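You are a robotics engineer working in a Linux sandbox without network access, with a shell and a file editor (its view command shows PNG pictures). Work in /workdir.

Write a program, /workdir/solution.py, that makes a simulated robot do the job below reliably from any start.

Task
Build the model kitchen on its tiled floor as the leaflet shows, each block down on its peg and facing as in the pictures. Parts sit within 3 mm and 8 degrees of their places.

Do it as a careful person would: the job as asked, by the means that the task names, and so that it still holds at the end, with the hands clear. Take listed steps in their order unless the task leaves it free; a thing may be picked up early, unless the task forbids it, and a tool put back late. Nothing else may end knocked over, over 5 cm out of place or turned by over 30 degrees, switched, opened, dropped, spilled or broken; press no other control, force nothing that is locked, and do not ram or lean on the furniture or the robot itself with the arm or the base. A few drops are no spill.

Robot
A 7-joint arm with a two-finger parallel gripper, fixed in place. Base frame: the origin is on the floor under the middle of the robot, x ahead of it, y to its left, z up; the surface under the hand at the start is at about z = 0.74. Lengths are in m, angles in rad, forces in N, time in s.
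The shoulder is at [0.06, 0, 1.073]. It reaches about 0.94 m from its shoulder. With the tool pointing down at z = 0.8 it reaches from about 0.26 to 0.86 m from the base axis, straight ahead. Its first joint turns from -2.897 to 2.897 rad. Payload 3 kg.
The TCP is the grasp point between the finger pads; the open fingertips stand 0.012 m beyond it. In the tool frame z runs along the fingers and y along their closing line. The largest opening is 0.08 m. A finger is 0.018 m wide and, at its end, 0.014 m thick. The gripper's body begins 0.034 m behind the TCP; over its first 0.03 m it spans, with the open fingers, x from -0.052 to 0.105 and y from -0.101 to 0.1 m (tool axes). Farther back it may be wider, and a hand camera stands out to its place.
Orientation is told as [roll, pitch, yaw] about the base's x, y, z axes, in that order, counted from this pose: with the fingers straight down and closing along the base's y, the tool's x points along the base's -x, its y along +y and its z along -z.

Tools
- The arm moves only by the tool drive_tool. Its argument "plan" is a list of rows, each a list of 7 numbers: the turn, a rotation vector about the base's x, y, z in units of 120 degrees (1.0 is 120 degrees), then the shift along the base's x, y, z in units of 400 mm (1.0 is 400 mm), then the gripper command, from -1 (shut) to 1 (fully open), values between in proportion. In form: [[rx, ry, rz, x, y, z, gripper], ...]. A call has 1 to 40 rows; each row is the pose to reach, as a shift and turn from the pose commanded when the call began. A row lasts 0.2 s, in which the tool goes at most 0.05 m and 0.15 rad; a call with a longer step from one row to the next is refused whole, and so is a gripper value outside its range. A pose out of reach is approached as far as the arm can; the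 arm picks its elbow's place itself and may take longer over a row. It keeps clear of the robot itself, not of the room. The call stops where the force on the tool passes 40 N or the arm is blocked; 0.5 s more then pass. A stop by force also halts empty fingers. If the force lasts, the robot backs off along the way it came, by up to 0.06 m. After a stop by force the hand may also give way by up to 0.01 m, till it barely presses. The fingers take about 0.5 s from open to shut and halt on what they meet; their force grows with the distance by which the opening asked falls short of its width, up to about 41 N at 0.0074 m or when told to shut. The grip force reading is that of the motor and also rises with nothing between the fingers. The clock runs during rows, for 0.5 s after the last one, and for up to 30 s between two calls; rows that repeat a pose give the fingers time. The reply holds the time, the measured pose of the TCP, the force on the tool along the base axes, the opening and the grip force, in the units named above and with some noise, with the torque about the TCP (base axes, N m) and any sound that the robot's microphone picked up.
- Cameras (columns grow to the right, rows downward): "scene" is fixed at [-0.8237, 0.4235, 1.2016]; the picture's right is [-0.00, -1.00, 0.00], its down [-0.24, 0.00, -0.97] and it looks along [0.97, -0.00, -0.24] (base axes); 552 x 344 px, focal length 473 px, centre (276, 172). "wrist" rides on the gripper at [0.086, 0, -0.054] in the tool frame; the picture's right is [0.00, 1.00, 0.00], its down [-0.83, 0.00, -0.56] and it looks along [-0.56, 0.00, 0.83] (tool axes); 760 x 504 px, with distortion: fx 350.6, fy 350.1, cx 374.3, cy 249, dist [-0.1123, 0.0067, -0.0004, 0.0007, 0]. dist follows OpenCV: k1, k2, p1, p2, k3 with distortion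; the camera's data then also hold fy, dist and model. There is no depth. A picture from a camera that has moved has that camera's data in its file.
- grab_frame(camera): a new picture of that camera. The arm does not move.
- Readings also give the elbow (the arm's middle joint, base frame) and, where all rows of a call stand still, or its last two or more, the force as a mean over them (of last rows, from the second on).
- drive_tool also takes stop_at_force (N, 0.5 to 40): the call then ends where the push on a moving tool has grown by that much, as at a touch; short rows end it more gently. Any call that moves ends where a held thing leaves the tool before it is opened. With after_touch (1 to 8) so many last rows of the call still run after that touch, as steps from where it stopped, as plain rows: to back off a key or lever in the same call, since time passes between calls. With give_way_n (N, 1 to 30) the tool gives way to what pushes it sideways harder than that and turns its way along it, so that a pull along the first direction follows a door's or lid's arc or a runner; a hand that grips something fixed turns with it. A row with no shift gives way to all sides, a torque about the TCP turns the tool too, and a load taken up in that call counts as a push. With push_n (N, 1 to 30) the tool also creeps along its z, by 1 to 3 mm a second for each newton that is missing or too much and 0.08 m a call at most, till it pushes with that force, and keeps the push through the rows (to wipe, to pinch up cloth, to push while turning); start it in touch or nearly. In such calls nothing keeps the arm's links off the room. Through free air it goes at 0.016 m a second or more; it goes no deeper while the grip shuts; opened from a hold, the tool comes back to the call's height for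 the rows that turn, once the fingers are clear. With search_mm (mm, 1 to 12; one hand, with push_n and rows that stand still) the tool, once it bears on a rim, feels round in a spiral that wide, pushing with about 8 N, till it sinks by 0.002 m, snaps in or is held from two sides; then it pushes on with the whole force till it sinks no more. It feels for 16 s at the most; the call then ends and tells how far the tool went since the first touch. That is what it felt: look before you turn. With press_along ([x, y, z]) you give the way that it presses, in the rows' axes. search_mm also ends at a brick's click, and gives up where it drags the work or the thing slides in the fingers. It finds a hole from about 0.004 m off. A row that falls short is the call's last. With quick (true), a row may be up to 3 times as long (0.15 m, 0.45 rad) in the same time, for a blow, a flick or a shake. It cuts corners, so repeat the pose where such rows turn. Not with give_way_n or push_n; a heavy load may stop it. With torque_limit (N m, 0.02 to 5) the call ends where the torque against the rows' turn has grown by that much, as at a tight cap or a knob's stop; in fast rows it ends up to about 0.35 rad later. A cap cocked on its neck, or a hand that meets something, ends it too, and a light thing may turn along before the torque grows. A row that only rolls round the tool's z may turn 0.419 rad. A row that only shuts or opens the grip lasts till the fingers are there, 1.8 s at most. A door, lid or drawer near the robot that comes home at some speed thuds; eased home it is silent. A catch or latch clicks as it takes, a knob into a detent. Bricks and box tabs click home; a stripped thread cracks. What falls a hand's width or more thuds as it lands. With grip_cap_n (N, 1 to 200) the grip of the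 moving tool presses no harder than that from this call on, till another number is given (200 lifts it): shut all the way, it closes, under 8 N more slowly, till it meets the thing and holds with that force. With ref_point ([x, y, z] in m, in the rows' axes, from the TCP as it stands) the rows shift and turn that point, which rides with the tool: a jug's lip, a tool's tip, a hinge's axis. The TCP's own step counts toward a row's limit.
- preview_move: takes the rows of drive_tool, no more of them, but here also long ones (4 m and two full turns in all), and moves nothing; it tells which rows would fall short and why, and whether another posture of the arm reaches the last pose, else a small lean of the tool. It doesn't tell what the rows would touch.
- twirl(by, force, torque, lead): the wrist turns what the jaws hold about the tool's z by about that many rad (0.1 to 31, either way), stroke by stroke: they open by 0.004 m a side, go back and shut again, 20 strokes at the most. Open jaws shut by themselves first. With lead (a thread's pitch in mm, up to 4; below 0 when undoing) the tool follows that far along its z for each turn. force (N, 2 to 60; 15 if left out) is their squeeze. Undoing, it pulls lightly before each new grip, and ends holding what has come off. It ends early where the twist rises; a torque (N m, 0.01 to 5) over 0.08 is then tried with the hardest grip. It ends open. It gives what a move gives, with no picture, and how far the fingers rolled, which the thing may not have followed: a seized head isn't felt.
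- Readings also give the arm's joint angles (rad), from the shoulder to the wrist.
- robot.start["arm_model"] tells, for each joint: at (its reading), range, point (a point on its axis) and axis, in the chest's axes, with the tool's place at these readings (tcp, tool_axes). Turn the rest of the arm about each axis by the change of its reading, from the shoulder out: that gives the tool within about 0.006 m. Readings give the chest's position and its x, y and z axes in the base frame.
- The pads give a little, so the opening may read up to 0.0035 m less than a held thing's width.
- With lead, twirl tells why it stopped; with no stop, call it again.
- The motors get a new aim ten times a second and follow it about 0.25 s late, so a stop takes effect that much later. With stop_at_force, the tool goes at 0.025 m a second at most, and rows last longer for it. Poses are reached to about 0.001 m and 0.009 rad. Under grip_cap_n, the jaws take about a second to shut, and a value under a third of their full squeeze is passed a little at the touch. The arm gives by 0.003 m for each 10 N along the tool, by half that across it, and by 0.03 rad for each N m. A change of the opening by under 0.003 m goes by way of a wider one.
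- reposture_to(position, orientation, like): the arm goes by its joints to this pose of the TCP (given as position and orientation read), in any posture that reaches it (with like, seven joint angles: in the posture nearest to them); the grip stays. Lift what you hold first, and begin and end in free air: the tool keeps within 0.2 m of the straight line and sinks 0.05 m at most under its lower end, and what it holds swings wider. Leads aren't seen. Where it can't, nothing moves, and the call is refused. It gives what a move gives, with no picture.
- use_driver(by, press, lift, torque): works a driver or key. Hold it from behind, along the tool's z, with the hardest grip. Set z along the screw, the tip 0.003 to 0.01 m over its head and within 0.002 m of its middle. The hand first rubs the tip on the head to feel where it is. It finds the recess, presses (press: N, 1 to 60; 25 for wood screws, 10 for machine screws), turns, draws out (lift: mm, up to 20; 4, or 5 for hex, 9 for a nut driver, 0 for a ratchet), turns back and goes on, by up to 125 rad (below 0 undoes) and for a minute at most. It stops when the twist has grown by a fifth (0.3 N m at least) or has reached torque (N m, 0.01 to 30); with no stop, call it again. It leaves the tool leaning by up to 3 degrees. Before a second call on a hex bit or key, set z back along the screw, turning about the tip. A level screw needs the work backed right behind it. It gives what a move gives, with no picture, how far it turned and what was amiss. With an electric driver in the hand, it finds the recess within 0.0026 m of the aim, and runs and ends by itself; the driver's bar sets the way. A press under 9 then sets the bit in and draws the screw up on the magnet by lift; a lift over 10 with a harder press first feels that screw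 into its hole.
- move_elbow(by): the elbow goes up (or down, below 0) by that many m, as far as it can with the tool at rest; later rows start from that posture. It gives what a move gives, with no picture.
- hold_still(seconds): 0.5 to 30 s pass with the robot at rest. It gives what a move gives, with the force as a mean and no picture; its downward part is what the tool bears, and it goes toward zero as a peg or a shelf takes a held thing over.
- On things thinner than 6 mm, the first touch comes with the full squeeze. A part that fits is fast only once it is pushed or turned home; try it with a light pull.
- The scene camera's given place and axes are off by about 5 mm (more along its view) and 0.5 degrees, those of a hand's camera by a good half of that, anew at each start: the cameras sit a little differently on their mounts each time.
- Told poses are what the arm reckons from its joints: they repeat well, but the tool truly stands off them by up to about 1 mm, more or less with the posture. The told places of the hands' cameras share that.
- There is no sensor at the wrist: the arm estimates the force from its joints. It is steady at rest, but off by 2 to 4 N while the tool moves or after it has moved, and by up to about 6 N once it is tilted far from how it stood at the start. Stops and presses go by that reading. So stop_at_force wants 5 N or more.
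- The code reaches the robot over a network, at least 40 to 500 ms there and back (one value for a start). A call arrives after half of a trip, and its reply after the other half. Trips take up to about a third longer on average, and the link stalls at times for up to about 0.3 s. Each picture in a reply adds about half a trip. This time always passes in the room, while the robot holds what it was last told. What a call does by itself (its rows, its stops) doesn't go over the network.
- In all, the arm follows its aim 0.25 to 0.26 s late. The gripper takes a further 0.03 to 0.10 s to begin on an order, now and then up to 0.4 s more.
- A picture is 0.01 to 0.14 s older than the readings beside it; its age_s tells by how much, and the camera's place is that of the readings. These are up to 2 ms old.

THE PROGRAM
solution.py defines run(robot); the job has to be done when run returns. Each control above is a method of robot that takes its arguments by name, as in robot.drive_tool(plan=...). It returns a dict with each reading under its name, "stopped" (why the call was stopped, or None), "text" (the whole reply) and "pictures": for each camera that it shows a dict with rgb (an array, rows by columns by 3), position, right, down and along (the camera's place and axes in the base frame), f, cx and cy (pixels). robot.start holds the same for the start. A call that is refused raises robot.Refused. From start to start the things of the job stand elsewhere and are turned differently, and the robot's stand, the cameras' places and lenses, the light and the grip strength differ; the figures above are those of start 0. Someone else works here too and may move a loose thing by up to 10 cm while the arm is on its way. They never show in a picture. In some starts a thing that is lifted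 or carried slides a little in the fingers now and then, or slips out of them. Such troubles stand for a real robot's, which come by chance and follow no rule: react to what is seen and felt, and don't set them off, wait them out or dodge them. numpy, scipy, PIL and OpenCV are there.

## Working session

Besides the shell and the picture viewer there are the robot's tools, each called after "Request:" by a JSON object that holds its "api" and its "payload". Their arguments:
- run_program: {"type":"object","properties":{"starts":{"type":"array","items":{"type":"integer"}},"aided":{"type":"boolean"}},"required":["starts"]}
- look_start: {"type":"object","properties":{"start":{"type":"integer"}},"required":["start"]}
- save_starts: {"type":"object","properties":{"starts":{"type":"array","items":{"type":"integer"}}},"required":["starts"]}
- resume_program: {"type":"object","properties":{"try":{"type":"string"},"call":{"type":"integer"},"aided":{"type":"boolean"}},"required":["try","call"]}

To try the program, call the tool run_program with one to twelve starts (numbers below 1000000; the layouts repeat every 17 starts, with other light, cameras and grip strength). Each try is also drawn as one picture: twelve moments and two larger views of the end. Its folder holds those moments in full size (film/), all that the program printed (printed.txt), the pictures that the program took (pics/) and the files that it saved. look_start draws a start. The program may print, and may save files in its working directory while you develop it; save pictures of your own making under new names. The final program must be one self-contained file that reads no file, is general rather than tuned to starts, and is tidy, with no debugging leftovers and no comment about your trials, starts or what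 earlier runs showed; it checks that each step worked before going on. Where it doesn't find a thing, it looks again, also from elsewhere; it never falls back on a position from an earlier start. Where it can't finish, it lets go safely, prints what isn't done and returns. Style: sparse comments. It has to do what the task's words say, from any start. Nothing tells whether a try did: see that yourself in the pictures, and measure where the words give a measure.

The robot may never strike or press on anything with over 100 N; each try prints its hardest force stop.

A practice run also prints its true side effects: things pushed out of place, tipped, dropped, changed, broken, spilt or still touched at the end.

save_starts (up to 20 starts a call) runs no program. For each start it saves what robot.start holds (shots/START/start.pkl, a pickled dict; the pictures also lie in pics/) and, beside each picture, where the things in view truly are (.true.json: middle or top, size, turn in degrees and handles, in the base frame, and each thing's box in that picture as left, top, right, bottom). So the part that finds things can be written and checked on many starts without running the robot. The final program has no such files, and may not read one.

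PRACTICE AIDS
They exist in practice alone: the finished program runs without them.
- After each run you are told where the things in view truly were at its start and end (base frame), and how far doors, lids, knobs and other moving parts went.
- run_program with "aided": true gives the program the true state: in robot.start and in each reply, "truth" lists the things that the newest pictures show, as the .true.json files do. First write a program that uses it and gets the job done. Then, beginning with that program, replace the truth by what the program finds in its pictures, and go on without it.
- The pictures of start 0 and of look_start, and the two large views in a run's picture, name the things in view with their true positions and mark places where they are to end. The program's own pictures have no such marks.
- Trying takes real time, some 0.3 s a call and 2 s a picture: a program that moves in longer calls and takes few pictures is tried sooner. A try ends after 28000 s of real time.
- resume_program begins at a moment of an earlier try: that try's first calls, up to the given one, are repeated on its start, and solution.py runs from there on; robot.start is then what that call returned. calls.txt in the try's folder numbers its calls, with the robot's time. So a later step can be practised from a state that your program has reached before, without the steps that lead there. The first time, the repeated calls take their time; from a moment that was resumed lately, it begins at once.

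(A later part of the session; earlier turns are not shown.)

```bash
cd /workdir; cat src/25_bench.py src/28_kinds.py
```

```text
# ---------------------------------------------------------------- the bench

FLOOR_OUTLINE = Outline(FLOOR, 0.005, TILE_LINES)


def find_floor(view, level):
    """The pose of the tiled floor, from the pattern of its orange pegs, and how clearly its faintest pegs show."""
    cell = 0.003
    axis = np.arange(-0.45, 0.45, cell)
    frame = pose(p=view.on_level(view.centre, level + 0.005)[0])
    colours, seen = view.flattened(frame, axis, axis)
    warmth = tint(colours) @ np.float32([1, -1, 0])
    spots = np.clip(cv2.GaussianBlur(warmth, (0, 0), 1.3) - ndimage.maximum_filter(
        cv2.GaussianBlur(warmth, (0, 0), 1.0), footprint=np.abs(np.hypot(*np.mgrid[-7:8, -7:8]) - 6.3) < 0.5), 0, 0.25)
    spots = np.pad(cv2.dilate(spots * seen, np.ones((3, 3))) + cv2.GaussianBlur(spots * seen, (0, 0), 1.2), 50)
    pegs, n, best = np.column_stack([FLOOR_PEGS, np.zeros(9)]) * MM, len(axis), (-1, None, None)
    for yaw in np.radians(np.arange(0, 360, 2)):
        values = np.array([spots[i:i + n, j:j + n] for i, j, _ in np.rint(pegs @ turn_z(yaw).T / cell).astype(int) + 50])
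        i, j = np.unravel_index(values.sum(0).argmax(), (n, n))
        if values[:, i, j].sum() > best[0]:
            best = values[:, i, j].sum(), np.sort(values[:, i, j])[1], frame @ pose(turn_z(yaw), (axis[i], axis[j], -0.005))
    return best[2], best[1]


def calibrate(views, floor):
    """Finds the camera's error on its mount together with the floor's pose; the views are corrected."""
    mount, total = inverse(views[0].told) @ views[0].T, np.zeros(12)
    play = np.r_[0.02, 0.02, 0.01, 1e-4, 1e-4, 0.1, np.full(3, 0.005), np.full(3, 0.008)]
    for reach in (10, 7, 5, 3, 2, 2):
        rows = []
        for view in views:
            index = FLOOR_OUTLINE.visible(view, floor)[0]
            J, offset, strength = edge_rows(FLOOR_OUTLINE, floor, view, index, reach, floor[:3, 3])
            about_eye = J[:, 3:] + np.cross(floor[:3, 3] - view.eye, J[:, :3])
            rows.append((np.hstack([J, -J[:, :3] @ view.T[:3, :3], -about_eye @ view.T[:3, :3]]), offset, strength))
        step = robust_step(*(np.concatenate(column) for column in zip(*rows)), 0.4 * reach, (3 / play) ** 2, -total)
        floor, mount, total = twisted(floor, step[:6], floor[:3, 3]), mount @ pose(turn(step[9:]), step[6:9]), total + step
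        for view in views:
            view.T = view.told @ mount
    return floor, mount


def floor_grey(views, floor):
    points = apply(floor, grid(np.arange(-0.13, 0.13, 0.01), np.arange(-0.08, 0.08, 0.01), [0.0]).reshape(-1, 3))
    pixels = [(view, view.project(points)) for view in views]
    return np.median(np.concatenate([tint(view.colours(uv))[view.shows(uv)] for view, uv in pixels]), axis=0)


def share(views, points, classes):
    """For each point, the share of the pictures showing it in which it falls on these classes of pixel."""
    cover = np.array([view.lookup(view.cover, view.project(points)) for view in views])
    return np.isin(cover, classes).sum(0) / np.maximum((cover != HIDDEN).sum(0), 1)


def bounding_box(points, low, high):
    """The smallest upright box round some points of the plane; its x runs along its longer side."""
    centre, size, angle = cv2.minAreaRect(np.float32(points))
    T = pose(turn_z(math.radians(angle + 90 * (size[1] > size[0]))), (*centre, (low + high) / 2))
    return Boxes(T, (max(size) / 2, min(size) / 2, (high - low) / 2))


class Bench:
    """The things that stay in place. Its frame lies on the mat, with x along the bench and y away from the robot."""

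    def __init__(self, views, floor, shoulder):
        axis = np.arange(-0.7, 0.7, 0.004)
        cells = grid(axis, axis, [MAT_LEVEL])[:, :, 0]
        green = ndimage.binary_opening(share(views, apply(floor, cells), [MAT]) > 0.3, iterations=2)
        labels = ndimage.label(green | (np.abs(cells[..., :2]) < FLOOR.halves[0, :2] + 0.03).all(2))[0]
        green &= labels == labels[len(axis) // 2, len(axis) // 2]
        T = floor @ bounding_box(cells[green][:, :2], MAT_LEVEL, MAT_LEVEL).poses[0]
        T = T @ pose(turn_z(math.pi * (T[:3, 1] @ (T[:3, 3] - shoulder) < 0)))
        play = np.array([0.02, 0.02, 1e-5, 1e-5, 1e-5, 0.03])
        self.frame = fit(Outline(WORK_MAT, 0.01), T, views, reaches=(16, 10, 6, 4, 3), play=play)
        self.mat = WORK_MAT.moved(self.frame)
        self.floor, self.leaflet, self.trays = floor, Boxes(), Boxes()
        self.table = Boxes.spanning(block(2000, 1200, -60, -10, y=380)).moved(self.frame)

    def fixtures(self):
        return FLOOR.moved(self.floor) + self.mat + self.table + self.leaflet + self.trays

    def backdrop(self):
        """The fixtures that are neither wood nor mat."""
        return self.leaflet + self.trays + FLOOR[:1].grown(-0.002).moved(self.floor)

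    def occluders(self):
        return self.backdrop() + (self.mat + self.table).grown(-0.001)

    def level(self, points, margin=0.0, parts=()):
        """The height of the ground or of the built parts under each point, with all these wider by a margin."""
        grounds = (self.mat + self.tops(parts)).grown(margin * (1 - UP))
        heights = grounds.poses[:, 2, 3:] + grounds.halves[:, 2:]

        def highest(some):
            under = (np.abs(grounds.local(some)[..., :2]) <= grounds.halves[:, None, :2]).all(2)
            return np.where(under, heights, self.floor[2, 3] + TABLE_LEVEL).max(0)

        return in_batches(highest, points)

    def tops(self, parts):
        """The floor and the bodies of the built parts."""
        return FLOOR[:1].moved(self.floor) + join(part.kind.body.moved(part.T) for part in parts if part.slot)

    def find_leaflet(self, views):
        """The leaflet leans back behind the mat; the space behind it counts as solid."""
        places = grid(np.arange(-0.3, 0.3, 0.006), np.arange(0.1, 0.32, 0.005), [-0.003]).reshape(-1, 3)
        poses = self.frame @ pose(turn([-math.pi / 6, 0, 0]), places) @ LEAFLET.poses[0]
        score = functools.partial(rough_score, LEAFLET.halves[0], views)
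        poses, scores = climb(score, LEAFLET.halves[0], poses[np.argsort(-score(poses))[:8]], (0.004, 0.015))
        T = fit(Outline(Boxes(np.eye(4), LEAFLET.halves), 0.008), poses[scores.argmax()], views, reaches=(16, 10, 6, 4, 3, 2))
        self.leaflet = Boxes(T @ pose(p=(0, 0.12, 0)), LEAFLET.halves + (0, 0.12, 0))

    def find_surroundings(self, views):
        """The table's front and ends, and the trays: wide things that hide the wood behind the mat."""
        xs, ys = np.arange(-1.0, 1.0, 0.005), np.arange(-0.35, 0.5, 0.005)
        cells = grid(xs, ys, [TABLE_LEVEL - MAT_LEVEL])[:, :, 0]
        bare = ndimage.binary_opening(share(views, apply(self.frame, cells), [WOOD, MAT]) > 0.5, iterations=3)
        front = ys[np.argmax(bare[np.abs(xs) < 0.4].mean(0) > 0.5)]
        left, right = xs[bare[:, (ys > 0) & (ys < 0.2)].mean(1) > 0.5][[0, -1]]
        self.table = Boxes.spanning(np.array([left, right, front, 0.6, -0.06, -0.01]) / MM).moved(self.frame)
        taken = share(views, apply(self.frame, cells + TRAY_HEIGHT * UP), [THING]) > 0.8
        taken &= ~ndimage.binary_erosion(bare) & np.outer((xs > left + 0.01) & (xs < right - 0.01), ys > 0.1)
        beside = np.abs(self.leaflet.local(apply(self.frame, cells.reshape(-1, 3)))[0, :, 0]) > LEAFLET.halves[0, 0] + 0.1
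        taken = ndimage.binary_fill_holes(taken) & beside.reshape(taken.shape)
        labels, n = ndimage.label(ndimage.binary_opening(taken, np.ones((17, 17))))
        trays = join(bounding_box(cells[labels == k + 1][:, :2], -0.01, TRAY_HEIGHT - 0.01) for k in range(n))
        self.trays = trays.grown(0.003).moved(self.frame)


# ---------------------------------------------------------------- the blocks and their places (sizes in mm)

QUARTER_TURNS = np.rint(Rotation.create_group("O").as_matrix())
CREAM, WHITE, BLACK = (-0.02, -0.02, 0.36), (-0.045, 0.04, 0.52), (-0.04, 0.07, -0.85)


class Pattern:
    """Marks on one face of a block: printed ones that change its brightness, or pegs, which change its hue."""

    def __init__(self, half, lean, marks, raised, trust):
        R = turn([lean, 0, 0])
        self.half, self.raised, self.trust = np.abs(R.T) @ half, raised, trust
        self.frame, self.marks = pose(R, R[:, 2] * self.half[2]), np.array(marks) * (MM, MM, MM, MM, 1)

    def measure(self, T, view, others):
        """How strongly the marks show (1: as printed), the spread of that figure, and how squarely they are seen."""
        frame = T @ self.frame
        eye = apply(inverse(frame), view.eye) - (self.marks[:, :2].mean(), self.marks[:, 2:4].mean(), 0)
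        sight = unit(eye)
        if sight[2] < 0.22:
            return None
        pixel = np.linalg.norm(eye) / view.focal[0] / np.sqrt(1 - sight[:2] ** 2)
        inner = self.half[:2] - 0.6 * MM - 1.3 * pixel
        axes = [np.linspace(-r, r, max(3, int(2 * r / max(step, 0.5 * MM)))) for r, step in zip(inner, pixel)]
        points = apply(frame, grid(*axes, [0.0]).reshape(-1, 3))
        uv = view.project(points)
        seen = view.shows(uv) & ~others.hide(view.eye, points)
        if inner.min() < 2 * MM or seen.mean() < 0.3:
            return None
        shift = -self.raised * 0.7 * PEG_HEIGHT * MM * sight[:2] / sight[2]
        spans = [[special.ndtr((axis - mark[2 * k] - shift[k]) / blur) - special.ndtr((axis - mark[2 * k + 1] - shift[k]) / blur)
                  for k, (axis, blur) in enumerate(zip(axes, np.hypot(pixel, 0.4 * MM)))] for mark in self.marks]
        model = sum(mark[4] * np.outer(*span) for mark, span in zip(self.marks, spans)).ravel()
        colours = view.colours(uv)
        actual = tint(colours) @ (1, -1, 0) if self.raised else np.log(colours @ (0.6, 0.3, 0.1) + 6)
        actual = actual * (-1 if self.raised and np.median(tint(colours)[:, 1]) < -0.6 else 1)
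        shading = np.polynomial.legendre.legvander2d(*(grid(*axes) / inner).reshape(-1, 2).T, (2, 2 if self.raised else 4))[seen]
        both = np.column_stack([model, actual])[seen]
        model, actual = (both - shading @ np.linalg.lstsq(shading, both, rcond=1e-4)[0]).T
        power = model @ model + 1e-9
        strength = model @ actual / power
        return strength, 2.7 * np.std(actual - np.clip(strength, 0, 1.5) * model) / math.sqrt(power), sight[2]

    def evidence(self, T, view, others):
        """The log odds that the marks are there. Seen at a slant, they fade in the gloss."""
        strength, spread, facing = self.measure(T, view, others) or (0.0, 100.0, 1.0)
        usual = min(2 * facing - 0.3, 1.0)
        there, absent = (1.6 * spread) ** 2 + 0.3 ** 2, (1.6 * spread) ** 2 + 0.08 ** 2
        strength = np.clip(strength, 0.0, 1.3 + spread)
        odds = 0.5 * ((strength - 0.06) ** 2 / absent - (strength - usual) ** 2 / there + math.log(absent / there))
        return self.trust * math.asinh(odds / self.trust)


class Kind:
    """A kind of block. Its frame lies in the middle of its body, with the front towards -y.

    The sizes are given from its foot. Marks are rectangles (from, to, from, to, change of log brightness)."""

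    def __init__(self, name, size, colour, extras=(), front=(), top=(), holes=((0, 0, 15, 15),),
                 likenesses=1, tubes=(), handles=Boxes()):
        self.name, self.colour = name, np.float32(colour)
        self.half = np.array(size) * MM / 2
        self.boxes = Boxes.spanning([block(*size[:2], 0, size[2]), *extras]).moved(pose(p=-self.half * UP))
        self.body, self.extras = self.boxes[:1], self.boxes[1:]
        panels = [[(x, y, size[2] / 2) for x, y in ((a, c), (b, c), (b, d), (a, d))] for a, b, c, d, dark in top if dark < -1]
        lines = [(panel[k - 1], panel[k], UP, False) for panel in panels for k in range(4)]
        face = [[(x, -size[1] / 2, z - size[2] / 2) for x, z in ((a, c), (b, c), (b, d), (a, d))] for a, b, c, d, _ in front]
        marks = [(*corners[:2], (0, -1, 0), True) for corners in face if corners[2][2] - corners[1][2] < 0.55]
        marks += [(corners[k - 1], corners[k], (0, -1, 0), False)
                  for corners in face if np.ptp(corners, axis=0)[::2].min() > 15 for k in range(4)]
        self.plain, self.outline = Outline(self.body, 0.003), Outline(self.boxes, 0.002, lines)
        self.marked = Outline(self.boxes, 0.002, lines + marks)
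        if tubes:
            tubes = [(np.subtract(a, self.half * UP / MM), np.subtract(b, self.half * UP / MM), r) for a, b, r in tubes]
            circle = turn_z(np.linspace(0, 2 * math.pi, 17))[:, 0]
            rims = [(b + r * u, b + r * v, UP, False) for _, b, r in tubes if r > 5 for u, v in zip(circle, circle[1:])]
            self.outline = self.marked = Outline(self.body, 0.0015, rims, tubes, self.extras.grown(-0.6 * MM))
        self.pegs = self.extras[[span[5] - span[4] == PEG_HEIGHT for span in extras] or slice(0)]
        self.handles = handles.moved(pose(p=-self.half * UP))
        self.likenesses = pose(turn_z(np.arange(likenesses) * 2 * math.pi / likenesses))
        front = [(a, b, c - size[2] / 2, d - size[2] / 2, dark) for a, b, c, d, dark in front]
        foot = [(x - w / 2, x + w / 2, -y - d / 2, -y + d / 2, -0.5) for x, y, w, d in holes]
        pegs = [(*span[:4], 0.3) for span in extras if span[5] - span[4] == PEG_HEIGHT]
        self.patterns = [Pattern(self.half, *face) for face in ((math.pi / 2, front, False, 6), (0, top, False, 6),
                                                                (0, pegs, True, 6), (math.pi, foot, False, 1.5)) if face[1]]

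    def probes(self):
        """Points inside the block and just outside of it, with weights that add up to 1 and to -1."""
        cells = grid(*[np.arange(-0.0385, 0.04, 0.0035)] * 3).reshape(-1, 3)
        extras = apply(self.extras.poses, grid(*[(-0.6, 0, 0.6)] * 3).reshape(-1, 3) * self.extras.halves[:, None]).reshape(-1, 3)
        groups = [cells[self.body.contain(cells) & ~self.body.grown(-0.004).contain(cells)], extras[::2],
                  cells[self.boxes.grown(0.0062).contain(cells) & ~self.boxes.grown(0.0027).contain(cells)][::3]]
        return np.vstack(groups), np.concatenate([np.full(len(g), w / len(g)) for g, w in zip(groups, (0.6, 0.4, -1))])

    def turns(self, within):
        """The quarter turns that leave the body's shape as it is, to within so much."""
        return QUARTER_TURNS[np.abs(np.abs(QUARTER_TURNS) @ self.half - self.half).max(1) <= within / 2 + 1e-9]


def line(half, level, width=1.0, dark=-0.9):
    return -half, half, level - width / 2, level + width / 2, dark


def door(level, dark):
    return [line(16, level - 3, 1, dark), line(20, level, 0.5, dark), line(16, level + 3, 1, dark), line(20, 5.4, 0.4, -0.5)]


WIDE = Kind("wide drawer", (72, 40, 52), CREAM, [peg(52)], [line(28, 48.7, 0.7), line(35, 25.7, 0.4), line(28, 22.3, 0.7)])
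LOW = Kind("low drawer", (40, 40, 33), CREAM, [peg(33)], [line(15, 29.5, dark=-0.6), line(19, 5, 0.4, -0.5)])
HOB = Kind("hob", (72, 40, 10), WHITE, [peg(10, 0, 13, 30, 6)], top=[(-28.7, 28.7, -18.5, 3.9, -1.2)])
SPLASHBACK = Kind("splashback", (72, 14, 34), (-0.09, -0.71, 0.1), [peg(34, 0, 0, 30, 6)], holes=[(0, 0, 31, 7)], likenesses=2)
HOOD = Kind("hood", (58, 22, 36), (-0.05, 0.05, 0.3), [block(20, 16, 36, 50, y=3)],
            [line(22, 7.5), line(22, 28)] + [(x - w, x + w, 7.5, 28, -0.9) for x, w in ((-21.5, 0.5), (0, 1), (21.5, 0.5))],
            holes=[(0, 4, 31, 7)])
OVEN = Kind("oven", (40, 40, 70), (0.0, 0.02, 0.05), [peg(70)],
            [line(18.6, 67.1, 3.7), line(16.2, 47.2, 25.4), line(18.6, 28.3, 3.8), line(16.2, 11.8, 18.5)])
COFFEE = Kind("coffee machine", (40, 40, 70), BLACK, [peg(70)],
              [line(14.8, 52.4, 21.9, 0.8), line(3, 57.7, 11.5, -0.8), line(20, 18.6, 37.2, 0.6),
               line(18.6, 33.6, 3.8, -0.6), line(16.2, 14.3, 23.4, -0.6)])
CUPBOARD = Kind("cupboard", (40, 40, 44), CREAM, front=[line(15, 3.5, dark=-0.4)])
LARDER = Kind("larder", (40, 40, 147), CREAM, front=door(67.5, -0.8))
FRIDGE = Kind("fridge", (40, 40, 147), (-0.2, 0.15, 0.1), front=door(58.3, -0.55))
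ISLAND = Kind("island unit", (50, 46, 51), (0.0, -0.01, -0.45), [peg(51)], [line(24, z, 0.6, -0.35) for z in (4.5, 20, 35.5)])
ISLAND_TOP = Kind("island top", (158, 54, 11), WHITE, [peg(11, -50, 4.5), peg(11, 47.2, -16, 6, 6)],
                  top=[(32.5, 62, -3.5, 18.5, -0.4)], holes=[(x, 0, 15, 15) for x in (-51, 0, 51)])
SCALE = Kind("scale", (23.8, 25.7, 9.7), (-0.04, 0.05, -1.0), [block(15, 15, 9.7, 15.8)], likenesses=2,
             tubes=[((0, 0, 9.7), (0, 0, 15.8), 9.25)],
             handles=join(Boxes.spanning(block(18.5, 8, 9.7, 15.8)).moved(pose(turn_z(k * math.pi / 8))) for k in range(8)))
SPOUT = [(0, 0, 11.8), (0, 0, 27), (0, 3, 29.3), (0, 12, 30), (0, 14.3, 28), (0, 14.3, 23.5)]
TAP = Kind("tap", (14, 14, 11.8), (-0.02, 0.02, -0.1),
           [block(3.8, 3.8, 11.8, 30), block(3.8, 15, 28, 31.8, y=7.5), block(3.4, 3.4, 23.5, 30, y=14.3)],
           holes=[(0, 0, 7, 7)], tubes=[(a, b, 2.0) for a, b in zip(SPOUT, SPOUT[1:])],
           handles=Boxes.spanning(block(4, 13, 17, 32, y=3.5)))
SMALL = (SCALE, TAP)


class Slot:
    """A place in the kitchen, in the floor's frame, and the slot whose peg it sits on."""

    def __init__(self, kind, x, y, on=None):
        self.kind, self.on = kind, on
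        foot = np.zeros(3) if on is None else on.T[:3, 3] + on.kind.half * UP
        self.T = pose(p=foot + (x * MM, y * MM, kind.half[2]))


def leaflet_steps():
    lows = [Slot(LOW, x, ROW) for x in (-36.5, 77.5)]
    wide = Slot(WIDE, MIDDLE, ROW)
    hob = Slot(HOB, 0, 0, wide)
    splashback = Slot(SPLASHBACK, 0, 13, hob)
    machines = [Slot(OVEN, 0, 0, lows[0]), Slot(COFFEE, 0, 0, lows[1])]
    cupboards = [Slot(CUPBOARD, 0, 0, slot) for slot in machines]
    tall = [Slot(FRIDGE, -77.5, ROW), Slot(LARDER, -118.5, ROW), Slot(LARDER, 118.5, ROW)]
    units = [Slot(ISLAND, ISLAND_MIDDLE + x, ISLAND_ROW) for x in (-51, 0, 51)]
    top = Slot(ISLAND_TOP, 0, 0, units[1])
    return [wide, *lows, hob, splashback, Slot(HOOD, 0, -4, splashback), *machines, *cupboards, *tall, *units, top,
            Slot(TAP, 47.2, -16, top), Slot(SCALE, -50, 4.5, top)]
```

```bash
cd /workdir; cat src/30_find.py
```

```text
# ---------------------------------------------------------------- finding blocks

class Part:
    """A block. `ways` lists the turns of its frame that fit its shape, each with its log odds against the present one."""

    def __init__(self, kind, T):
        self.kind, self.T, self.slot = kind, T, None
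        self.ways = [(0.0, Q) for Q in pose(kind.turns(0.004))]
        self.views, self.inspected, self.inspections, self.moves, self.skew = [], False, 0, 0, 0.0

    @property
    def rivals(self):
        """The other ways round that are not yet ruled out."""
        return [Q for odds, Q in self.ways if odds > -11 and min(angle_between(Q, same) for same in self.kind.likenesses) > 1]

    @property
    def centre(self):
        return self.T[:3, 3]

    @property
    def boxes(self):
        return self.kind.boxes.moved(self.T)


def solids(parts):
    return join(part.boxes for part in parts)


def nearest_views(views, point, count):
    """The pictures that show the point from nearest by."""
    showing = [view for view in views if view.shows(view.project(point + 0.006 * CORNERS)).all()]
    return sorted(showing, key=lambda view: np.linalg.norm(view.eye - point))[:count]


def colour_match(tints, colour, upward=1.0):
    """How like a colour the tints are; faces that look sideways are darker and take on the ground's hue."""
    aside = 1 - upward
    spread = np.float32([*(0.03 + 0.1 * np.abs(colour[:2]) + 0.02 * (abs(colour[2]) > 0.4) + 0.08 * aside), 0.3 + 0.1 * aside])
    return np.exp(-0.5 * np.square((tints - colour + np.float32([0, 0.05, 0.55]) * aside) / spread).sum(-1))


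def face_points(half, axis, sign, steps):
    return np.roll(grid(steps, steps, [sign]).reshape(-1, 3), axis + 1, 1) * half


def resting_turns(kind, tilts):
    """The ways in which a block's body may lie, or lean by these angles."""
    shapes = {tuple(np.abs(R) @ kind.half): R for R in QUARTER_TURNS}
    result = []
    for (half, R), tilt in itertools.product(shapes.items(), tilts):
        if tilt == 0 and half[0] < half[1] or half[2] > 3 * min(half) and kind.half[2] < half[2]:
            continue
        lean = turn([0, tilt, 0]) @ R
        span = 2 * math.pi if tilt else math.pi / (2 if half[0] == half[1] else 1)
        radius = np.linalg.norm((CORNERS * kind.half @ lean.T)[:, :2], axis=1).max()
        result.append(turn_z(np.linspace(0, span, math.ceil(span / min(0.3, 0.007 / radius)), endpoint=False)) @ lean)
    return np.concatenate(result)


class Search:
    """Looks for blocks in a part of the bench, by the colour of their upper faces and by their edges."""

    CELL, BOTTOM, TOP = np.array([0.004, 0.004, 0.006]), -0.003, 0.215
    PASSES = ((0,), 0.66, False), ((0,), 0.6, False), ((0, 0.3), 0.57, True), ((0, 0.3, 0.6, 0.9), 0.5, False)

    def __init__(self, bench, views, low, high):
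        self.bench, self.views = bench, views
        xs, ys, zs = (np.arange(*span) for span in zip((*low, self.BOTTOM), (*high, self.TOP), self.CELL))
        points = np.stack([np.float32(apply(bench.frame, grid(xs, ys, [z])[:, :, 0])) for z in zs], 2)
        self.taken = np.stack([share(views, points[:, :, k], [THING]) > 0.5 for k in range(len(zs))], 2)
        self.taken &= ndimage.binary_dilation(self.taken[:, :, :4].any(2), iterations=12)[..., None]
        self.taken[self.taken] = ~bench.occluders().contain(points[self.taken])
        self.places, self.points = points[:, :, 0].astype(float), points[self.taken]

    def leave_out(self, parts, perched):
        """Gathers the tints of the taken cells, but for those that known blocks account for.

        With `perched` the search is on top of the built blocks, which then only hide what is behind them."""
        self.others, self.tints = self.bench.occluders() + solids(parts), []
        self.below = [part for part in parts if part.slot and perched]
        known, below = solids(part for part in parts if part not in self.below), solids(self.below)
        wanted = below.grown(0.1 * UP + 0.04).contain(self.points) if self.below else True
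        for view in self.views:
            uv = in_batches(view.project, self.points)
            shown = wanted & (view.lookup(view.free * ~view.silhouette(known), uv) > 0)
            if self.below and shown.any():
                shown[shown] = ~below.hide(view.eye, self.points[shown])
            self.tints.append((shown, view.lookup(view.tints, uv[shown])))

    def colour_volume(self, colour):
        match, seen = np.zeros(len(self.points), np.float32), np.full(len(self.points), 0.8, np.float32)
        for shown, tints in self.tints:
            match[shown] += colour_match(tints, colour)
            seen[shown] += 1
        volume = np.zeros(self.taken.shape, np.float32)
        volume[self.taken] = match / seen
        return volume

    def seeds(self, kind, tilts, count=5000):
        """Poses on the ground whose upper faces have the block's colour, unlike what is round them."""
        bench, size, volume = self.bench, np.array(self.taken.shape), self.colour_volume(kind.colour)
        i, j = np.nonzero(ndimage.maximum_filter(volume.max(2), 5 + int(0.02 * max(tilts) / self.CELL[0])) > 0.25)
        places = self.places[i, j]
        usable = ~bench.trays.contain(places) & bench.table.grown((0.005, 0.005, 1)).contain(places)
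        if self.below:
            usable &= solids(self.below).grown(UP + 0.005).contain(places)
        i, j, places = i[usable], j[usable], places[usable]
        ground, turns, found = bench.level(places, 0.005 * bool(self.below), self.below), resting_turns(kind, tilts), []

        def match(cells, offsets):
            at = np.clip(np.rint(cells[:, None] + offsets / self.CELL).astype(int), 0, size - 1)
            return volume[at[..., 0], at[..., 1], at[..., 2]].mean(1)

        for n, R in enumerate(turns):
            axis = np.abs(R[2]).argmax()
            face = face_points(1.0, axis, np.sign(R[2, axis]), (-1, 0, 1))
            spread = face * (np.arange(3) != axis)
            height = ground + np.abs(R[2]) @ kind.half
            cells = np.column_stack([i, j, (height - bench.frame[2, 3] - self.BOTTOM) / self.CELL[2]])
            inner = match(cells, (face - 0.3 * spread) * kind.half @ R.T)
            good = np.flatnonzero(inner > 0.15)
            score = inner[good] - 0.7 * match(cells[good], (face * kind.half + 0.008 * spread)[spread.any(1)] @ R.T)
            best = np.argsort(-score)[:count // 10]
            found.append((score[best], np.full(len(best), n), np.column_stack([places[good[best], :2], height[good[best]]])))
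        scores, turned, centres = (np.concatenate(column) for column in zip(*found))
        best = np.argsort(-scores)[:count]
        return pose(bench.frame[:3, :3] @ turns[turned[best]], centres[best]), np.maximum(scores[best], 0.02)

    def candidates(self, kind, tilts, count):
        poses, scores = self.seeds(kind, tilts)
        regions = np.rint(poses[:, :3, 3] / 0.05)
        for region in np.unique(regions, axis=0):
            inside = (regions == region).all(1)
            views = nearest_views(self.views, poses[inside, :3, 3].mean(0), 5)
            scores[inside] = scores[inside] ** 0.3 * rough_score(kind.half, views, poses[inside])
        extents = np.einsum("nij,j,nkj->nik", poses[:, :3, :3], kind.half, poses[:, :3, :3])
        for _ in range(count):
            if not (scores > 0.1).any():
                return
            k = scores.argmax()
            alike = np.abs(extents - extents[k]).max((1, 2)) < 0.1 * kind.half.max()
            scores[alike & (np.linalg.norm(poses[:, :3, 3] - poses[k, :3, 3], axis=1) < 0.012)] = 0
            views = nearest_views(self.views, poses[k, :3, 3], 5)
            spread = 0.004, min(0.15, 0.006 / kind.half.max())
            T = climb(functools.partial(rough_score, kind.half, views), kind.half, poses[k:k + 1], spread, tries=70)[0][0]
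            part = Part(kind, fit(kind.plain, T, views, self.others, (5, 3, 2, 2)))
            rating = rate(part, self.views, self.others)
            scores[kind.body.moved(part.T).contain(poses[:, :3, 3])] *= 0.85 if rating < 0.65 else 0.6
            yield rating, part

    def find(self, kinds, known):
        """Finds as many as it can of the kinds (which may repeat): first the plain cases, then the hard ones."""
        found, kinds = [], list(kinds)
        for tilts, least, perched in self.PASSES:
            if not kinds or perched and not any(part.slot for part in known):
                continue
            self.leave_out(known + found, perched)
            pool = [pair for kind in dict.fromkeys(kinds) for pair in self.candidates(kind, tilts, 8 + 4 * kinds.count(kind))]
            for rating, part in sorted(pool, key=lambda pair: -pair[0] - 2 * pair[1].kind.half.sum()):
                others = self.bench.occluders() + solids(known + found)
                likely = rating > least - 0.12 and part.kind in kinds and self.rests(part, others)
                if likely and rate(part, self.views, others) > least:
                    found.append(part)
                    kinds.remove(part.kind)
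        return found

    def rests(self, part, others):
        """Whether a block may be where it seems to be: not in the ground or in another one, nor in the air."""
        corners = part.kind.body.moved(part.T).corners()
        gap = part.kind.body.clearance(part.T[None], others)[0]
        if np.abs(part.T[2, :3]).max() > 0.997:
            grounded = corners[:, 2].min() < self.bench.level(part.centre[None], 0.004)[0] + 0.006
        else:
            grounded = (corners[:, 2] - self.bench.level(corners, 0.008)).min() < 0.007
        return (grounded or gap < 0.002) and gap > -0.006 and (corners[:, 2] - self.bench.level(corners, -0.008)).min() > -0.006


def rate(part, views, others):
    """How well the pictures bear out a block: the share of its edges that is found, less if its colour is wrong."""
    kind, views = part.kind, nearest_views(views, part.centre, 6)
    match = total = 1e-6
    for axis, sign, view in itertools.product(range(3), (-1, 1), views):
        normal = sign * part.T[:3, axis]
        weight = unit(view.eye - part.centre - normal * kind.half[axis]) @ normal / kind.half[axis]
        if weight > 0:
            points = apply(part.T, face_points(kind.half, axis, sign, np.linspace(-0.8, 0.8, 4)))
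            uv = view.project(points)
            uv = uv[view.shows(uv) & ~others.hide(view.eye, points)]
            match += weight * colour_match(view.lookup(view.tints, uv), kind.colour, float(normal[2])).sum()
            total += weight * len(uv)
    edges, amount = agreement(kind.plain, part.T, views, others)
    edges, colour = edges * min(1.0, amount / len(kind.plain.points) * 1.5), match / total
    return edges * min(1.0, colour / 0.35) ** 0.5 + 0.1 * (colour - 0.5)


def unexplained(view, bench, parts, margin):
    """A picture's cover with the known things HIDDEN; on the kitchen's tops, what has sharp edges counts as a THING."""
    known = bench.backdrop() + FLOOR[1:].moved(bench.floor) + MAT_LABEL.moved(bench.frame) + solids(parts)
    tops, bare = bench.tops(part for part in parts if part.kind is not HOB), np.zeros_like(view.free)
    for T, half in zip(tops.poses, tops.halves):
        top = Boxes(shifted(T, half * UP), (half - 0.0025) * (1 - UP))
        v, u = np.nonzero(view.silhouette(top) * view.free)
        if len(u) > 500:
            points = view.on_level(np.column_stack([u, v]), top.poses[0, 2, 3])
            bare[v, u] |= ~known.grown(0.0025 * (1 - UP) - 0.0005 * UP).hide(view.eye, points)
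    shade = view.tints[..., 2].astype(np.float32)
    sharp = np.uint8(np.hypot(*np.gradient(shade)) > 0.075) * bare
    sharp = ndimage.binary_fill_holes(cv2.morphologyEx(sharp, cv2.MORPH_CLOSE, np.ones((7, 7))))
    return np.where(bare, np.where(ndimage.binary_erosion(sharp), THING, MAT), view.cover * ~view.silhouette(known.grown(margin)))


def leftovers(bench, views, parts, low, high, size):
    """Spots, best first, where something of about this size stands that no known thing accounts for."""
    cell = 0.003
    points = apply(bench.frame, grid(*(np.arange(a, b, cell) for a, b in zip(low, high)), [0.0])[:, :, 0])
    points[..., 2] = bench.level(points.reshape(-1, 3), parts=parts).reshape(points.shape[:2]) + 0.011
    cover = np.array([view.lookup(unexplained(view, bench, parts, 0.003), view.project(points)) for view in views])
    taken = (cover == THING).sum(0) / ((cover != HIDDEN).sum(0) + 1.0)
    contrast = ndimage.uniform_filter(taken, round(size / cell)) - ndimage.uniform_filter(taken, round(4 * size / cell) + 1)
    peaks = (contrast == ndimage.maximum_filter(contrast, 15)) & (contrast > 0.3)
    spots, known = points[peaks][np.argsort(-contrast[peaks])], (solids(parts) + bench.backdrop()).grown(0.005)
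    return [spot for spot in spots if bench.table.grown(UP).contain(spot[None])[0] and not known.contain(spot[None])[0]
            and not bench.leaflet.grown(0.015).hide(spot + UP, spot[None])[0]]


def find_small(kind, spot, bench, views, parts):
    """Fits a small block to the silhouettes and edges round a spot. Returns how well it fits, and the block."""
    cell, views, others = 0.00125, nearest_views(views, spot, 7), bench.occluders() + solids(parts)
    origin = spot - (0.06, 0.06, 0.03)
    points = origin + grid(np.arange(96), np.arange(96), np.arange(56)).reshape(-1, 3) * cell
    taken, shown = np.zeros((2, len(points)))
    for view in views:
        cover = view.lookup(unexplained(view, bench, parts, 0.0), view.project(points))
        cover[bench.mat.hide(view.eye, points) & ~bench.mat.contain(points)] = HIDDEN
        taken, shown = taken + (cover == THING), shown + (cover != HIDDEN)
    volume = ndimage.gaussian_filter((taken / (shown + 0.3)).reshape(96, 96, 56) ** 1.5, 0.7)
    (samples, weights), near = kind.probes, [part for part in parts if part.boxes.grown(0.05).contain(spot[None])[0]]

    def score(poses):
        at = np.clip(np.rint((apply(poses, samples) - origin) / cell).astype(int), 0, np.array(volume.shape) - 1)
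        corners = apply(poses, kind.boxes.corners())
        gap = (corners[..., 2] - bench.level(corners.reshape(-1, 3), -0.002, near).reshape(len(poses), -1)).min(1)
        return volume[at[..., 0], at[..., 1], at[..., 2]] @ weights - 25 * np.abs(gap) + 0.05 * poses[:, 2, 2]

    places = spot + grid(*[np.arange(-0.015, 0.016, 0.003)] * 2, [0.0]).reshape(-1, 3)
    seeds = []
    for R in (turn_z(np.arange(6) * math.pi / 12)[:, None] @ QUARTER_TURNS).reshape(-1, 3, 3):
        places[:, 2] = bench.level(places, parts=near) - (kind.boxes.corners() @ R[2]).min()
        seeds.append(pose(R, places[score(pose(R, places)).argmax()]))
    seeds = np.array(seeds)[np.argsort(-score(np.array(seeds)))]
    seeds = np.concatenate([seeds[seeds[:, 2, 2] > 0.5][:8], seeds[seeds[:, 2, 2] < 0.5][:12]])
    poses, scores = climb(score, kind.half, seeds, (0.002, 0.15), rounds=9, tries=60)
    chosen = np.r_[np.argsort(-scores[:8])[:5], 8 + np.argsort(-scores[8:])[:6]]
    refined = [fit(kind.outline, T, views, others, (6, 4, 3, 2, 2), np.repeat([0.003, 0.15], 3)) for T in poses[chosen]]
    ratings = score(np.array(refined)) + [agreement(kind.outline, T, views, others)[0] for T in refined]
    return ratings.max(), Part(kind, refined[ratings.argmax()])


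def refind_small(part, bench, views, parts):
    """A small block's pose by its edges in close pictures, and their agreement."""
    outline, others = part.kind.outline, bench.occluders() + solids(parts)
    guesses = [find_small(part.kind, part.centre, bench, views, parts)[1].T]
    guesses += [pose(R @ T[:3, :3], T[:3, 3]) for T in (part.T, guesses[0]) for R in turn_z(np.arange(12) * math.pi / 6)]
    fits = [fit(outline, T, views, others, (8, 5, 3, 2, 2), np.repeat([0.003, 0.2], 3)) for T in guesses]
    T = max(fits, key=lambda T: support(outline, T, views, others))
    return T, agreement(outline, T, views, others)[0]


def orient(part, views, others, close):
    """Weighs the ways in which a block may lie against further pictures, and turns its frame the likeliest way."""
    kind, fits, options = part.kind, {}, []
    for odds, Q in part.ways:
        shape = tuple(np.abs(Q[:3, :3]) @ kind.half)
        if shape not in fits:
            T = fit(kind.plain, part.T @ Q, part.views or views[:6], others, (6, 4, 3, 2), SNUG)
            fits[shape] = np.array([T] + [fit(kind.plain, T, [view], others, (3, 2), TIGHT) for view in views]) @ Q.T
        T, *seen = fits[shape] @ Q
        marks = sum(pattern.evidence(S, view, others.grown(0.002)) for pattern in kind.patterns for S, view in zip(seen, views))
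        edges = [support(kind.outline, S, [view], others) for S, view in zip(seen[:6], views)]
        odds += 2500 * min(kind.extras.clearance(T[None], others, 0.0)[0] + 0.0015, 0) * close
        options.append((odds + (marks + 25 * sum(edges) if close else 0.6 * marks + 5 * sum(edges) + 3 * T[2, 2]), Q, T))
    best, turned, part.T = max(options, key=lambda option: option[0])
    part.ways = [(odds - best, turned.T @ Q) for odds, Q, _ in options]


def laid_flat(kind, T, bench):
    """The pose that a block takes if it tips onto its lowest face."""
    axis = np.abs(T[2, :3]).argmax()
    up = T[:3, axis] * np.sign(T[2, axis])
    R = turn(unit(np.cross(up, UP)) * math.acos(min(1.0, up[2]))) @ T[:3, :3]
    foot = T[:3, 3] - up * kind.half[axis]
    return pose(R, (*foot[:2], bench.level(foot[None])[0] + kind.half[axis]))


def refit(part, views, others, bench):
    """Fits a block's pose afresh, flat on the ground unless the pictures say otherwise. Returns it and their agreement."""
    outline, reaches = part.kind.outline, (10, 7, 5, 3, 2)
    free = fit(outline, part.T, views, others, reaches, SNUG)
    flat = fit(outline, laid_flat(part.kind, free, bench), views, others, reaches, SNUG * SLIDING)
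    flat = fit(outline, flat, views, others, (2,), TIGHT * (1, 1, 0.3, 0.1, 0.1, 1))
    shares = [agreement(outline, T, views, others)[0] for T in (free, flat)]
    corners = part.kind.body.moved(flat).corners()
    gap = min((corners[:, 2] - bench.level(corners, -0.003)).min(), part.kind.body.clearance(flat[None], others, 0.0)[0])
    return (flat, shares[1]) if shares[1] > shares[0] - 0.06 and gap >= -0.005 else (free, shares[0])


class Scene:
    """What is known of the bench and the blocks on it. `unknown` is the space in which unseen blocks may stand."""

    def __init__(self):
        self.bench, self.unknown, self.parts, self.slots = None, Boxes(), [], leaflet_steps()

    def place(self, slot):
        return self.bench.floor @ slot.T

    def loose(self):
        return [part for part in self.parts if part.slot is None]

    def built(self):
        return [part for part in self.parts if part.slot is not None]

    def uppermost(self):
        """The built blocks on which no other one lies."""
        return [part for part in self.built()
                if not self.others(part).contain(apply(part.T, (part.kind.half + 0.007)[None] * UP))[0]]

    def unseat(self, part):
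        """Counts a block as loose again, and so the blocks on it."""
        for other in self.built():
            if part.slot and other.slot and other.slot.on is part.slot:
                self.unseat(other)
        part.slot, part.inspected, part.views = None, False, []

    def open_slots(self):
        return [slot for slot in self.slots if all(part.slot is not slot for part in self.parts)]

    def missing(self):
        needed, found = (collections.Counter(thing.kind for thing in things) for things in (self.slots, self.parts))
        return list((needed - found).elements())

    def others(self, part=None):
        return solids(other for other in self.parts if other is not part)

    def obstacles(self, without=None):
        return self.unknown + self.others(without) + (self.bench.fixtures() if self.bench else Boxes())

    def fixed(self, without=None):
        return self.bench.fixtures() + solids(part for part in self.built() if part is not without)

    def occluders(self, without=None):
        return self.bench.occluders() + self.others(without)

    def outline(self):
        """The edges of the floor and of what is built on it, in the floor's frame."""
        return Outline(FLOOR + solids(self.built()).moved(inverse(self.bench.floor)), 0.003, TILE_LINES)

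    def kitchen(self, before=None):
        """The blocks as they will stand when it is that slot's turn."""
        return join(slot.kind.boxes.moved(self.place(slot)) for slot in self.slots[:self.slots.index(before) if before else None])
```

```bash
cd /workdir; cat src/50_scout.py
```

```text
# ---------------------------------------------------------------- looking

WHOLE_BENCH = (-0.72, -0.24), (0.78, 0.42)
# Where the camera stands, where it looks and how it is swung: round the floor, and over one half of the bench.
ROUND_FLOOR = (((0.17, 0, 0.27), math.pi), ((-0.17, 0, 0.27), 0),
               ((0, -0.05, 0.28), math.pi / 2), ((0, -0.16, 0.24), math.pi / 2))
SURVEY = (((0.08, 0.02, 0.3), (0.3, 0.08, 0), 1.3), ((0.22, 0.14, 0.35), (0.24, 0.18, 0), 0),
          ((0.44, 0.14, 0.35), (0.45, 0.18, 0), 0), ((0.6, 0.0, 0.33), (0.42, 0.06, 0), -1.2),
          ((0.44, -0.17, 0.33), (0.46, 0.0, 0), 0), ((0.22, -0.19, 0.33), (0.24, -0.02, 0), 0))
FACES = list(itertools.product(range(3), (-1, 1)))


class Scout:
    """Takes the pictures that keep the scene up to date. `amiss` lists the spots that want a new look."""

    def __init__(self, arm, scene):
        self.arm, self.scene, self.amiss, self.surveys = arm, scene, [], 0

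    def keep_high(self, level):
        """Keeps the hand above the tallest block, wherever that may stand, and above what may lie on the kitchen."""
        arm = self.arm
        self.scene.unknown = Boxes(pose(p=(0, 0, level)), (2, 2, 0.15)) + solids(self.scene.built()).grown(0.045 * UP)
        lowest = apply(arm.T, hand(arm.grip).corners())[:, 2].min()
        if lowest < level + 0.17:
            arm.follow([shifted(arm.T, (level + 0.17 - lowest) * UP)])
        arm.grip = WIDEST

    def look_from_any(self, poses):
        """A picture from the first of these poses that the arm can get to, or None."""
        arm, obstacles = self.arm, self.scene.obstacles()
        slack, gap = arm.room(poses, obstacles)
        for T in poses[(slack > 0.1) & (gap > 0) & (hand(WIDEST).clearance(poses, obstacles) > 0.018)][:8]:
            if arm.travel(T, obstacles, WIDEST):
                return arm.look()
        return None

    def look_from(self, frame, eye, target, bearing):
        """A picture from as near to the wanted place as the arm can get."""
        arm, eye, target = self.arm, apply(frame, eye), apply(frame, target)
        pull, swing, rise = grid(np.arange(-0.06, 0.25, 0.02), np.arange(-1.2, 1.3, 0.3), (0, 0.025, 0.05)).reshape(-1, 3).T
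        eyes = eye + pull[:, None] * unit((arm.chain.shoulder - eye) * (1, 1, 0)) + rise[:, None] * UP
        poses = arm.aimed(eyes, target, heading(frame) + bearing + swing)
        return self.look_from_any(poses[np.argsort(np.abs(pull) + 0.06 * np.abs(swing) + rise)]) or arm.look()

    def find_bench(self):
        arm, scene = self.arm, self.scene
        level, bearing = BENCH_HEIGHT - TABLE_LEVEL, arm.chain.bearing(arm.T)
        self.keep_high(level + MAT_LEVEL)
        for swing in (0, -0.5, 0.5, -1.0, 1.0, -1.5, 1.5):
            frame = pose(turn_z(np.clip(bearing + swing, -1.7, 1.7)), (*arm.chain.shoulder[:2], level))
            floor, clarity = find_floor(self.look_from(frame, (0.40, 0, 0.42), (0.49, 0, 0), 0), level)
            if clarity > 0.08:
                break
        else:
            raise Unfinished("the tiled floor was not found")
        facing = floor @ pose(turn_z(math.pi * (floor[:3, 1] @ (floor[:3, 3] - arm.chain.shoulder) < 0)))
        views = [self.look_from(facing, eye, (0, 0, 0), bearing) for eye, bearing in ROUND_FLOOR]
        floor, mount = calibrate(views, floor)
        arm.adopt(views, mount, floor_grey(views, floor))
        scene.bench = bench = Bench(views, floor, arm.chain.shoulder)
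        views.append(self.look_from(bench.frame, (0, 0.0, 0.3), (0, 0.29, 0.08), math.pi / 2))
        bench.find_leaflet(views[3:])
        views += self.survey()
        bench.find_leaflet(views)
        bench.find_surroundings(views)
        self.update(views, *WHOLE_BENCH)
        if scene.missing():
            self.update(self.survey(), *WHOLE_BENCH)

    def survey(self):
        """Pictures of the whole bench, from other places each time."""
        frame = self.scene.bench.frame
        shift = 0.05 * min(self.surveys, 1) * np.array([math.cos(2.4 * self.surveys), math.sin(2.4 * self.surveys), 0])
        self.surveys += 1
        self.keep_high(frame[2, 3])
        views = [self.look_from(frame, shift + (0, 0.08, 0.33), (0, 0.13, 0), math.pi / 2)]
        for side, (eye, target, swing) in itertools.product((-1, 1), SURVEY):
            mirror = np.array([side, 1, 1])
            views.append(self.look_from(frame, shift + mirror * eye, mirror * target, math.pi / 2 - side * swing))
        return views

    def recover(self):
        """Looks round the spot where something is amiss, and over the whole bench if a block stays missing."""
        frame, spot = self.scene.bench.frame, self.amiss[-1]
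        x, y, _ = apply(inverse(frame), spot)
        self.keep_high(frame[2, 3])
        views = [self.look_from(frame, (x + dx, min(y + dy, 0.16), 0.3), (x, y, 0), math.pi / 2 + swing)
                 for dx, dy, swing in ((-0.16, 0, -1.0), (-0.06, -0.14, 0), (0.06, -0.14, 0), (0.16, 0, 1.0), (0, 0.07, 0))]
        self.amiss = [other for other in self.amiss if np.linalg.norm((other - spot)[:2]) > 0.1]
        self.follow_floor(views)
        self.update(views, np.maximum((x - 0.24, y - 0.24), WHOLE_BENCH[0]), np.minimum((x + 0.24, y + 0.24), WHOLE_BENCH[1]))
        if self.scene.missing() and not self.amiss:
            self.update(self.survey(), *WHOLE_BENCH)

    def follow_floor(self, views):
        """Finds the tiled floor anew, with what is built on it, if it has been shifted."""
        scene, floor = self.scene, self.scene.bench.floor
        outline, others, views = scene.outline(), solids(scene.loose()), nearest_views(views, floor[:3, 3], 5)
        if len(views) < 3:
            return

        def rated(T, reaches):
            T = fit(outline, T, views, others, reaches, SNUG * SLIDING)
            return agreement(outline, T, views, others)[0], T

        share, found = rated(floor, (5, 3, 2))
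        if share < 0.4:
            shifts = np.arange(-0.12, 0.121, 0.006)
            poses = twisted(floor, grid(shifts, shifts, [0], [0], [0], np.arange(-0.6, 0.61, 0.04)).reshape(-1, 6), floor[:3, 3])
            scores = rough_score(FLOOR.halves[0], views, poses @ FLOOR.poses[0])
            other = max((rated(T, (10, 7, 5, 3, 2)) for T in poses[np.argsort(-scores)[:30]]), key=lambda pair: pair[0])
            found = other[1] if other[0] > share + 0.15 else floor
        if distance(found, floor) > 0.0025 or angle_between(found, floor) > 0.02:
            scene.bench.floor = found
            for part in scene.built():
                part.T = found @ inverse(floor) @ part.T

    def update(self, views, low, high):
        """Drops the blocks that are no longer where they were, and searches a part of the bench for the missing ones."""
        scene, bench = self.scene, self.scene.bench
        scene.parts = [part for part in scene.parts if not self.absent(part, views)]
        kinds = [kind for kind in scene.missing() if kind not in SMALL]
        found = Search(bench, views, low, high).find(kinds, scene.parts) if kinds else []
        scene.parts += found
        for part in found:
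            near = nearest_views(views, part.centre, 8)
            part.T = refit(part, near[:6], scene.occluders(part), bench)[0]
            orient(part, near, scene.occluders(part), close=False)
            part.views = near[1::-1]
        for kind in SMALL:
            if kind in scene.missing():
                spots = leftovers(bench, views, scene.parts, low, high, 0.012)[:6]
                fits = sorted((find_small(kind, spot, bench, views, scene.parts) for spot in spots), key=lambda pair: -pair[0])
                scene.parts += [part for rating, part in fits[:1] if rating > 0.92 - 0.02 * self.surveys]
        scene.unknown = Boxes()

    def absent(self, part, views, held=Boxes()):
        outline, others = part.kind.outline, self.scene.occluders(part) + held
        views = nearest_views(views, part.centre, 3)
        share, amount = agreement(outline, fit(outline, part.T, views, others, (5, 3, 2), 1.5 * TIGHT), views, others)
        return amount > 0.15 * outline.size * len(views) and share < (0.2 if part.slot else 0.3)

    def lose(self, part, why):
        self.scene.parts.remove(part)
        self.amiss.append(part.centre)
        raise Mishap(f"the {part.kind.name} {why}")

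    def watch(self, view, spot, held=Boxes()):
        """Checks that the loose blocks round a spot are still where they were."""
        for part in self.scene.loose():
            if np.linalg.norm(part.centre - spot) < 0.16 and self.absent(part, [view], held):
                self.lose(part, "is no longer where it was")

    def track(self, part, view):
        """Refines a block's pose on a close picture."""
        outline, others, bench = part.kind.outline, self.scene.occluders(part), self.scene.bench
        if len(outline.visible(view, part.T, others)[0]) < 0.1 * outline.size:
            return
        T, share = refit(part, [view], others, bench)
        unmoved = agreement(outline, fit(outline, part.T, [view], others, (5, 3, 2), TIGHT), [view], others)[0]
        if max(share, unmoved) < 0.4:
            self.lose(part, "is not where it was")
        if share > unmoved + 0.1:
            part.T, part.views = T, []
        part.views = part.views[-2:] + [view]
        part.T = refit(part, part.views, others, bench)[0]

    def close_look(self, part, views):
        """A close picture of the faces that may be the block's front and have not been seen well, or None."""
        arm, kind, others = self.arm, part.kind, self.scene.occluders(part)
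        normals = np.array([sign * part.T[:3, axis] for axis, sign in FACES])
        points = np.array([apply(part.T, face_points(kind.half, axis, sign, (-0.7, 0, 0.7))) for axis, sign in FACES])

        def quality(eye):
            sight = eye - points.mean(1)
            shown = 1 - others.hide(eye, points.reshape(-1, 3)).reshape(6, -1).mean(1)
            facing = np.clip(((unit(sight) * normals).sum(1) - 0.22) / 0.45, 0, 1) ** (1 if len(views) < 2 else 3)
            return facing * shown ** 2 / np.maximum(np.linalg.norm(sight, axis=1), 0.15)

        fronts = np.array([-(part.T @ Q)[:3, 1] for Q in [np.eye(4)] + part.rivals])
        wanted = np.where((normals @ fronts.T > 0.9).any(1), 1.0, 0.25) / (1 + 0.6 * sum(quality(view.eye) for view in views))
        places = grid((0.15, 0.19, 0.24, 0.3), np.radians((26, 36, 48, 62)), np.arange(16) * math.pi / 8)
        away, elevation, azimuth = places.reshape(-1, 3).T
        along = np.column_stack([np.cos(elevation) * np.cos(azimuth), np.cos(elevation) * np.sin(azimuth), -np.sin(elevation)])
        eyes = part.centre - away[:, None] * along
        poses = arm.aimed(eyes, part.centre, azimuth)
        turning = np.abs(arm.chain.split(poses)[0] - arm.chain.split(arm.T)[0])
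        gains = np.array([quality(eye) @ wanted for eye in eyes]) * (1 - 0.04 * turning)
        for view in views:
            gains *= np.minimum(np.linalg.norm(eyes - view.eye, axis=1) / 0.1, 1)
        return self.look_from_any(poses[np.argsort(-gains)][:(gains > 0).sum()])

    def inspect(self, part):
        """Takes close pictures of a block until it is plain how it lies, or no further picture helps."""
        scene, views = self.scene, []
        part.inspections += 1
        while len(views) < 6:
            view = self.close_look(part, views)
            if view is None:
                break
            views.append(view)
            others = scene.occluders(part)
            if part.kind not in SMALL or len(views) > 3:
                self.track(part, view)
                orient(part, [view], others, close=True)
            elif len(views) == 3:
                part.T, share = refind_small(part, scene.bench, views, [other for other in scene.parts if other is not part])
                if share < 0.35:
                    self.lose(part, "is not where it was")
                part.ways, part.views = Part(part.kind, part.T).ways, list(views)
                orient(part, views, others, close=True)
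            else:
                continue
            if not part.rivals:
                break
        part.inspected = True

    def locate(self, slot, view, hiding):
        """A slot's pose as one picture shows it, by the kitchen round it and by the block below."""
        scene, floor = self.scene, self.scene.bench.floor
        others = hiding + solids(scene.loose())
        outline = scene.outline().near(slot.T[:3, 3] - slot.kind.half * UP, 0.13)
        seen = fit(outline, floor, [view], others, (7, 5, 3, 2), np.repeat([0.0015, 0.005], 3))
        share, amount = agreement(outline, seen, [view], others)
        if share < 0.25 and amount > 60:
            self.amiss.append(floor[:3, 3])
            raise Mishap("the kitchen is not where it was")
        if slot.on is None:
            return seen @ slot.T
        others += solids(part for part in scene.built() if part.slot is not slot.on)
        play = np.array([3e-4, 3e-4, 1e-4, 1e-3, 1e-3, 0.01])
        below = fit(slot.on.kind.outline, seen @ slot.on.T, [view], others, (3, 2, 2), play)
        return below @ inverse(slot.on.T) @ slot.T

    def aligned(self, slot, view):
        """The picture with its camera's place corrected, so that it shows the slot just where the scene has it."""
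        return view.within(self.locate(slot, view, Boxes()) @ inverse(self.scene.place(slot)))

    def misfit(self, part, views):
        """A block's pose on or round its peg, how well the pictures bear that out, and how far its edges are off."""
        kind, others = part.kind, self.scene.occluders(part)
        in_sight = agreement(kind.marked, part.T, views, others)[1] + 1

        def rated(T, play):
            T = fit(kind.marked, T, views, others, (8, 5, 3, 2), play)
            share, amount = agreement(kind.marked, T, views, others)
            return share * min(1.0, 1.1 * amount / in_sight), T

        share, T = rated(part.T, np.repeat([0.001, 0.02], 3))
        if share < 0.7:
            lean = min(0.2, 0.003 / kind.half[:2].min())
            steps = np.random.default_rng(0).normal((0, 0, 0.003, 0, 0, 0), (0.003, 0.003, 0.0015, lean, lean, 0.1), (80, 6))
            other = max((rated(twisted(part.T, step, part.centre), SNUG) for step in steps), key=lambda pair: pair[0])
            share, T = other if other[0] > share + 0.1 else (share, T)
        seen = kind.marked.points[np.concatenate([kind.marked.visible(view, T, others)[0] for view in views])]
        return T, share, np.linalg.norm(apply(T, seen) - apply(part.T, seen), axis=1).max(initial=0)

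    def verify(self, part, slot, views):
        """Checks that a block sits in its slot, on closer pictures if these leave doubt."""
        scene, views = self.scene, [self.aligned(slot, view) for view in views]
        part.T = min(scene.place(slot) @ part.kind.likenesses, key=lambda T: angle_between(T, part.T))
        for looks in range(3):
            T, share, off = self.misfit(part, views)
            view = self.close_look(part, views) if looks < 2 and (share < 0.55 or off > 0.0028) else None
            if view is None:
                break
            views = views[:3 if looks else 1] + [self.aligned(slot, view)]
        if share > 0.35 and off < 0.0035:
            part.slot = slot
            return
        scene.unseat(part)
        if share <= 0.35:
            self.lose(part, "has left its place")
        part.T = T
        raise Mishap(f"the {part.kind.name} does not sit right")

    def check_kitchen(self):
        """Looks over the finished kitchen; True if the uppermost blocks, and so all, are still in their places."""
        scene = self.scene
        self.keep_high(scene.bench.frame[2, 3])
        views = [self.look_from(scene.bench.floor, (x, -0.13, 0.27), (0.2 * x, 0.02, 0.05), math.pi / 2 + 4 * x)
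                 for x in (0, -0.13, 0.13)]
        scene.unknown = Boxes()
        for part in scene.uppermost():
            self.verify(part, part.slot, views)
        return True
```

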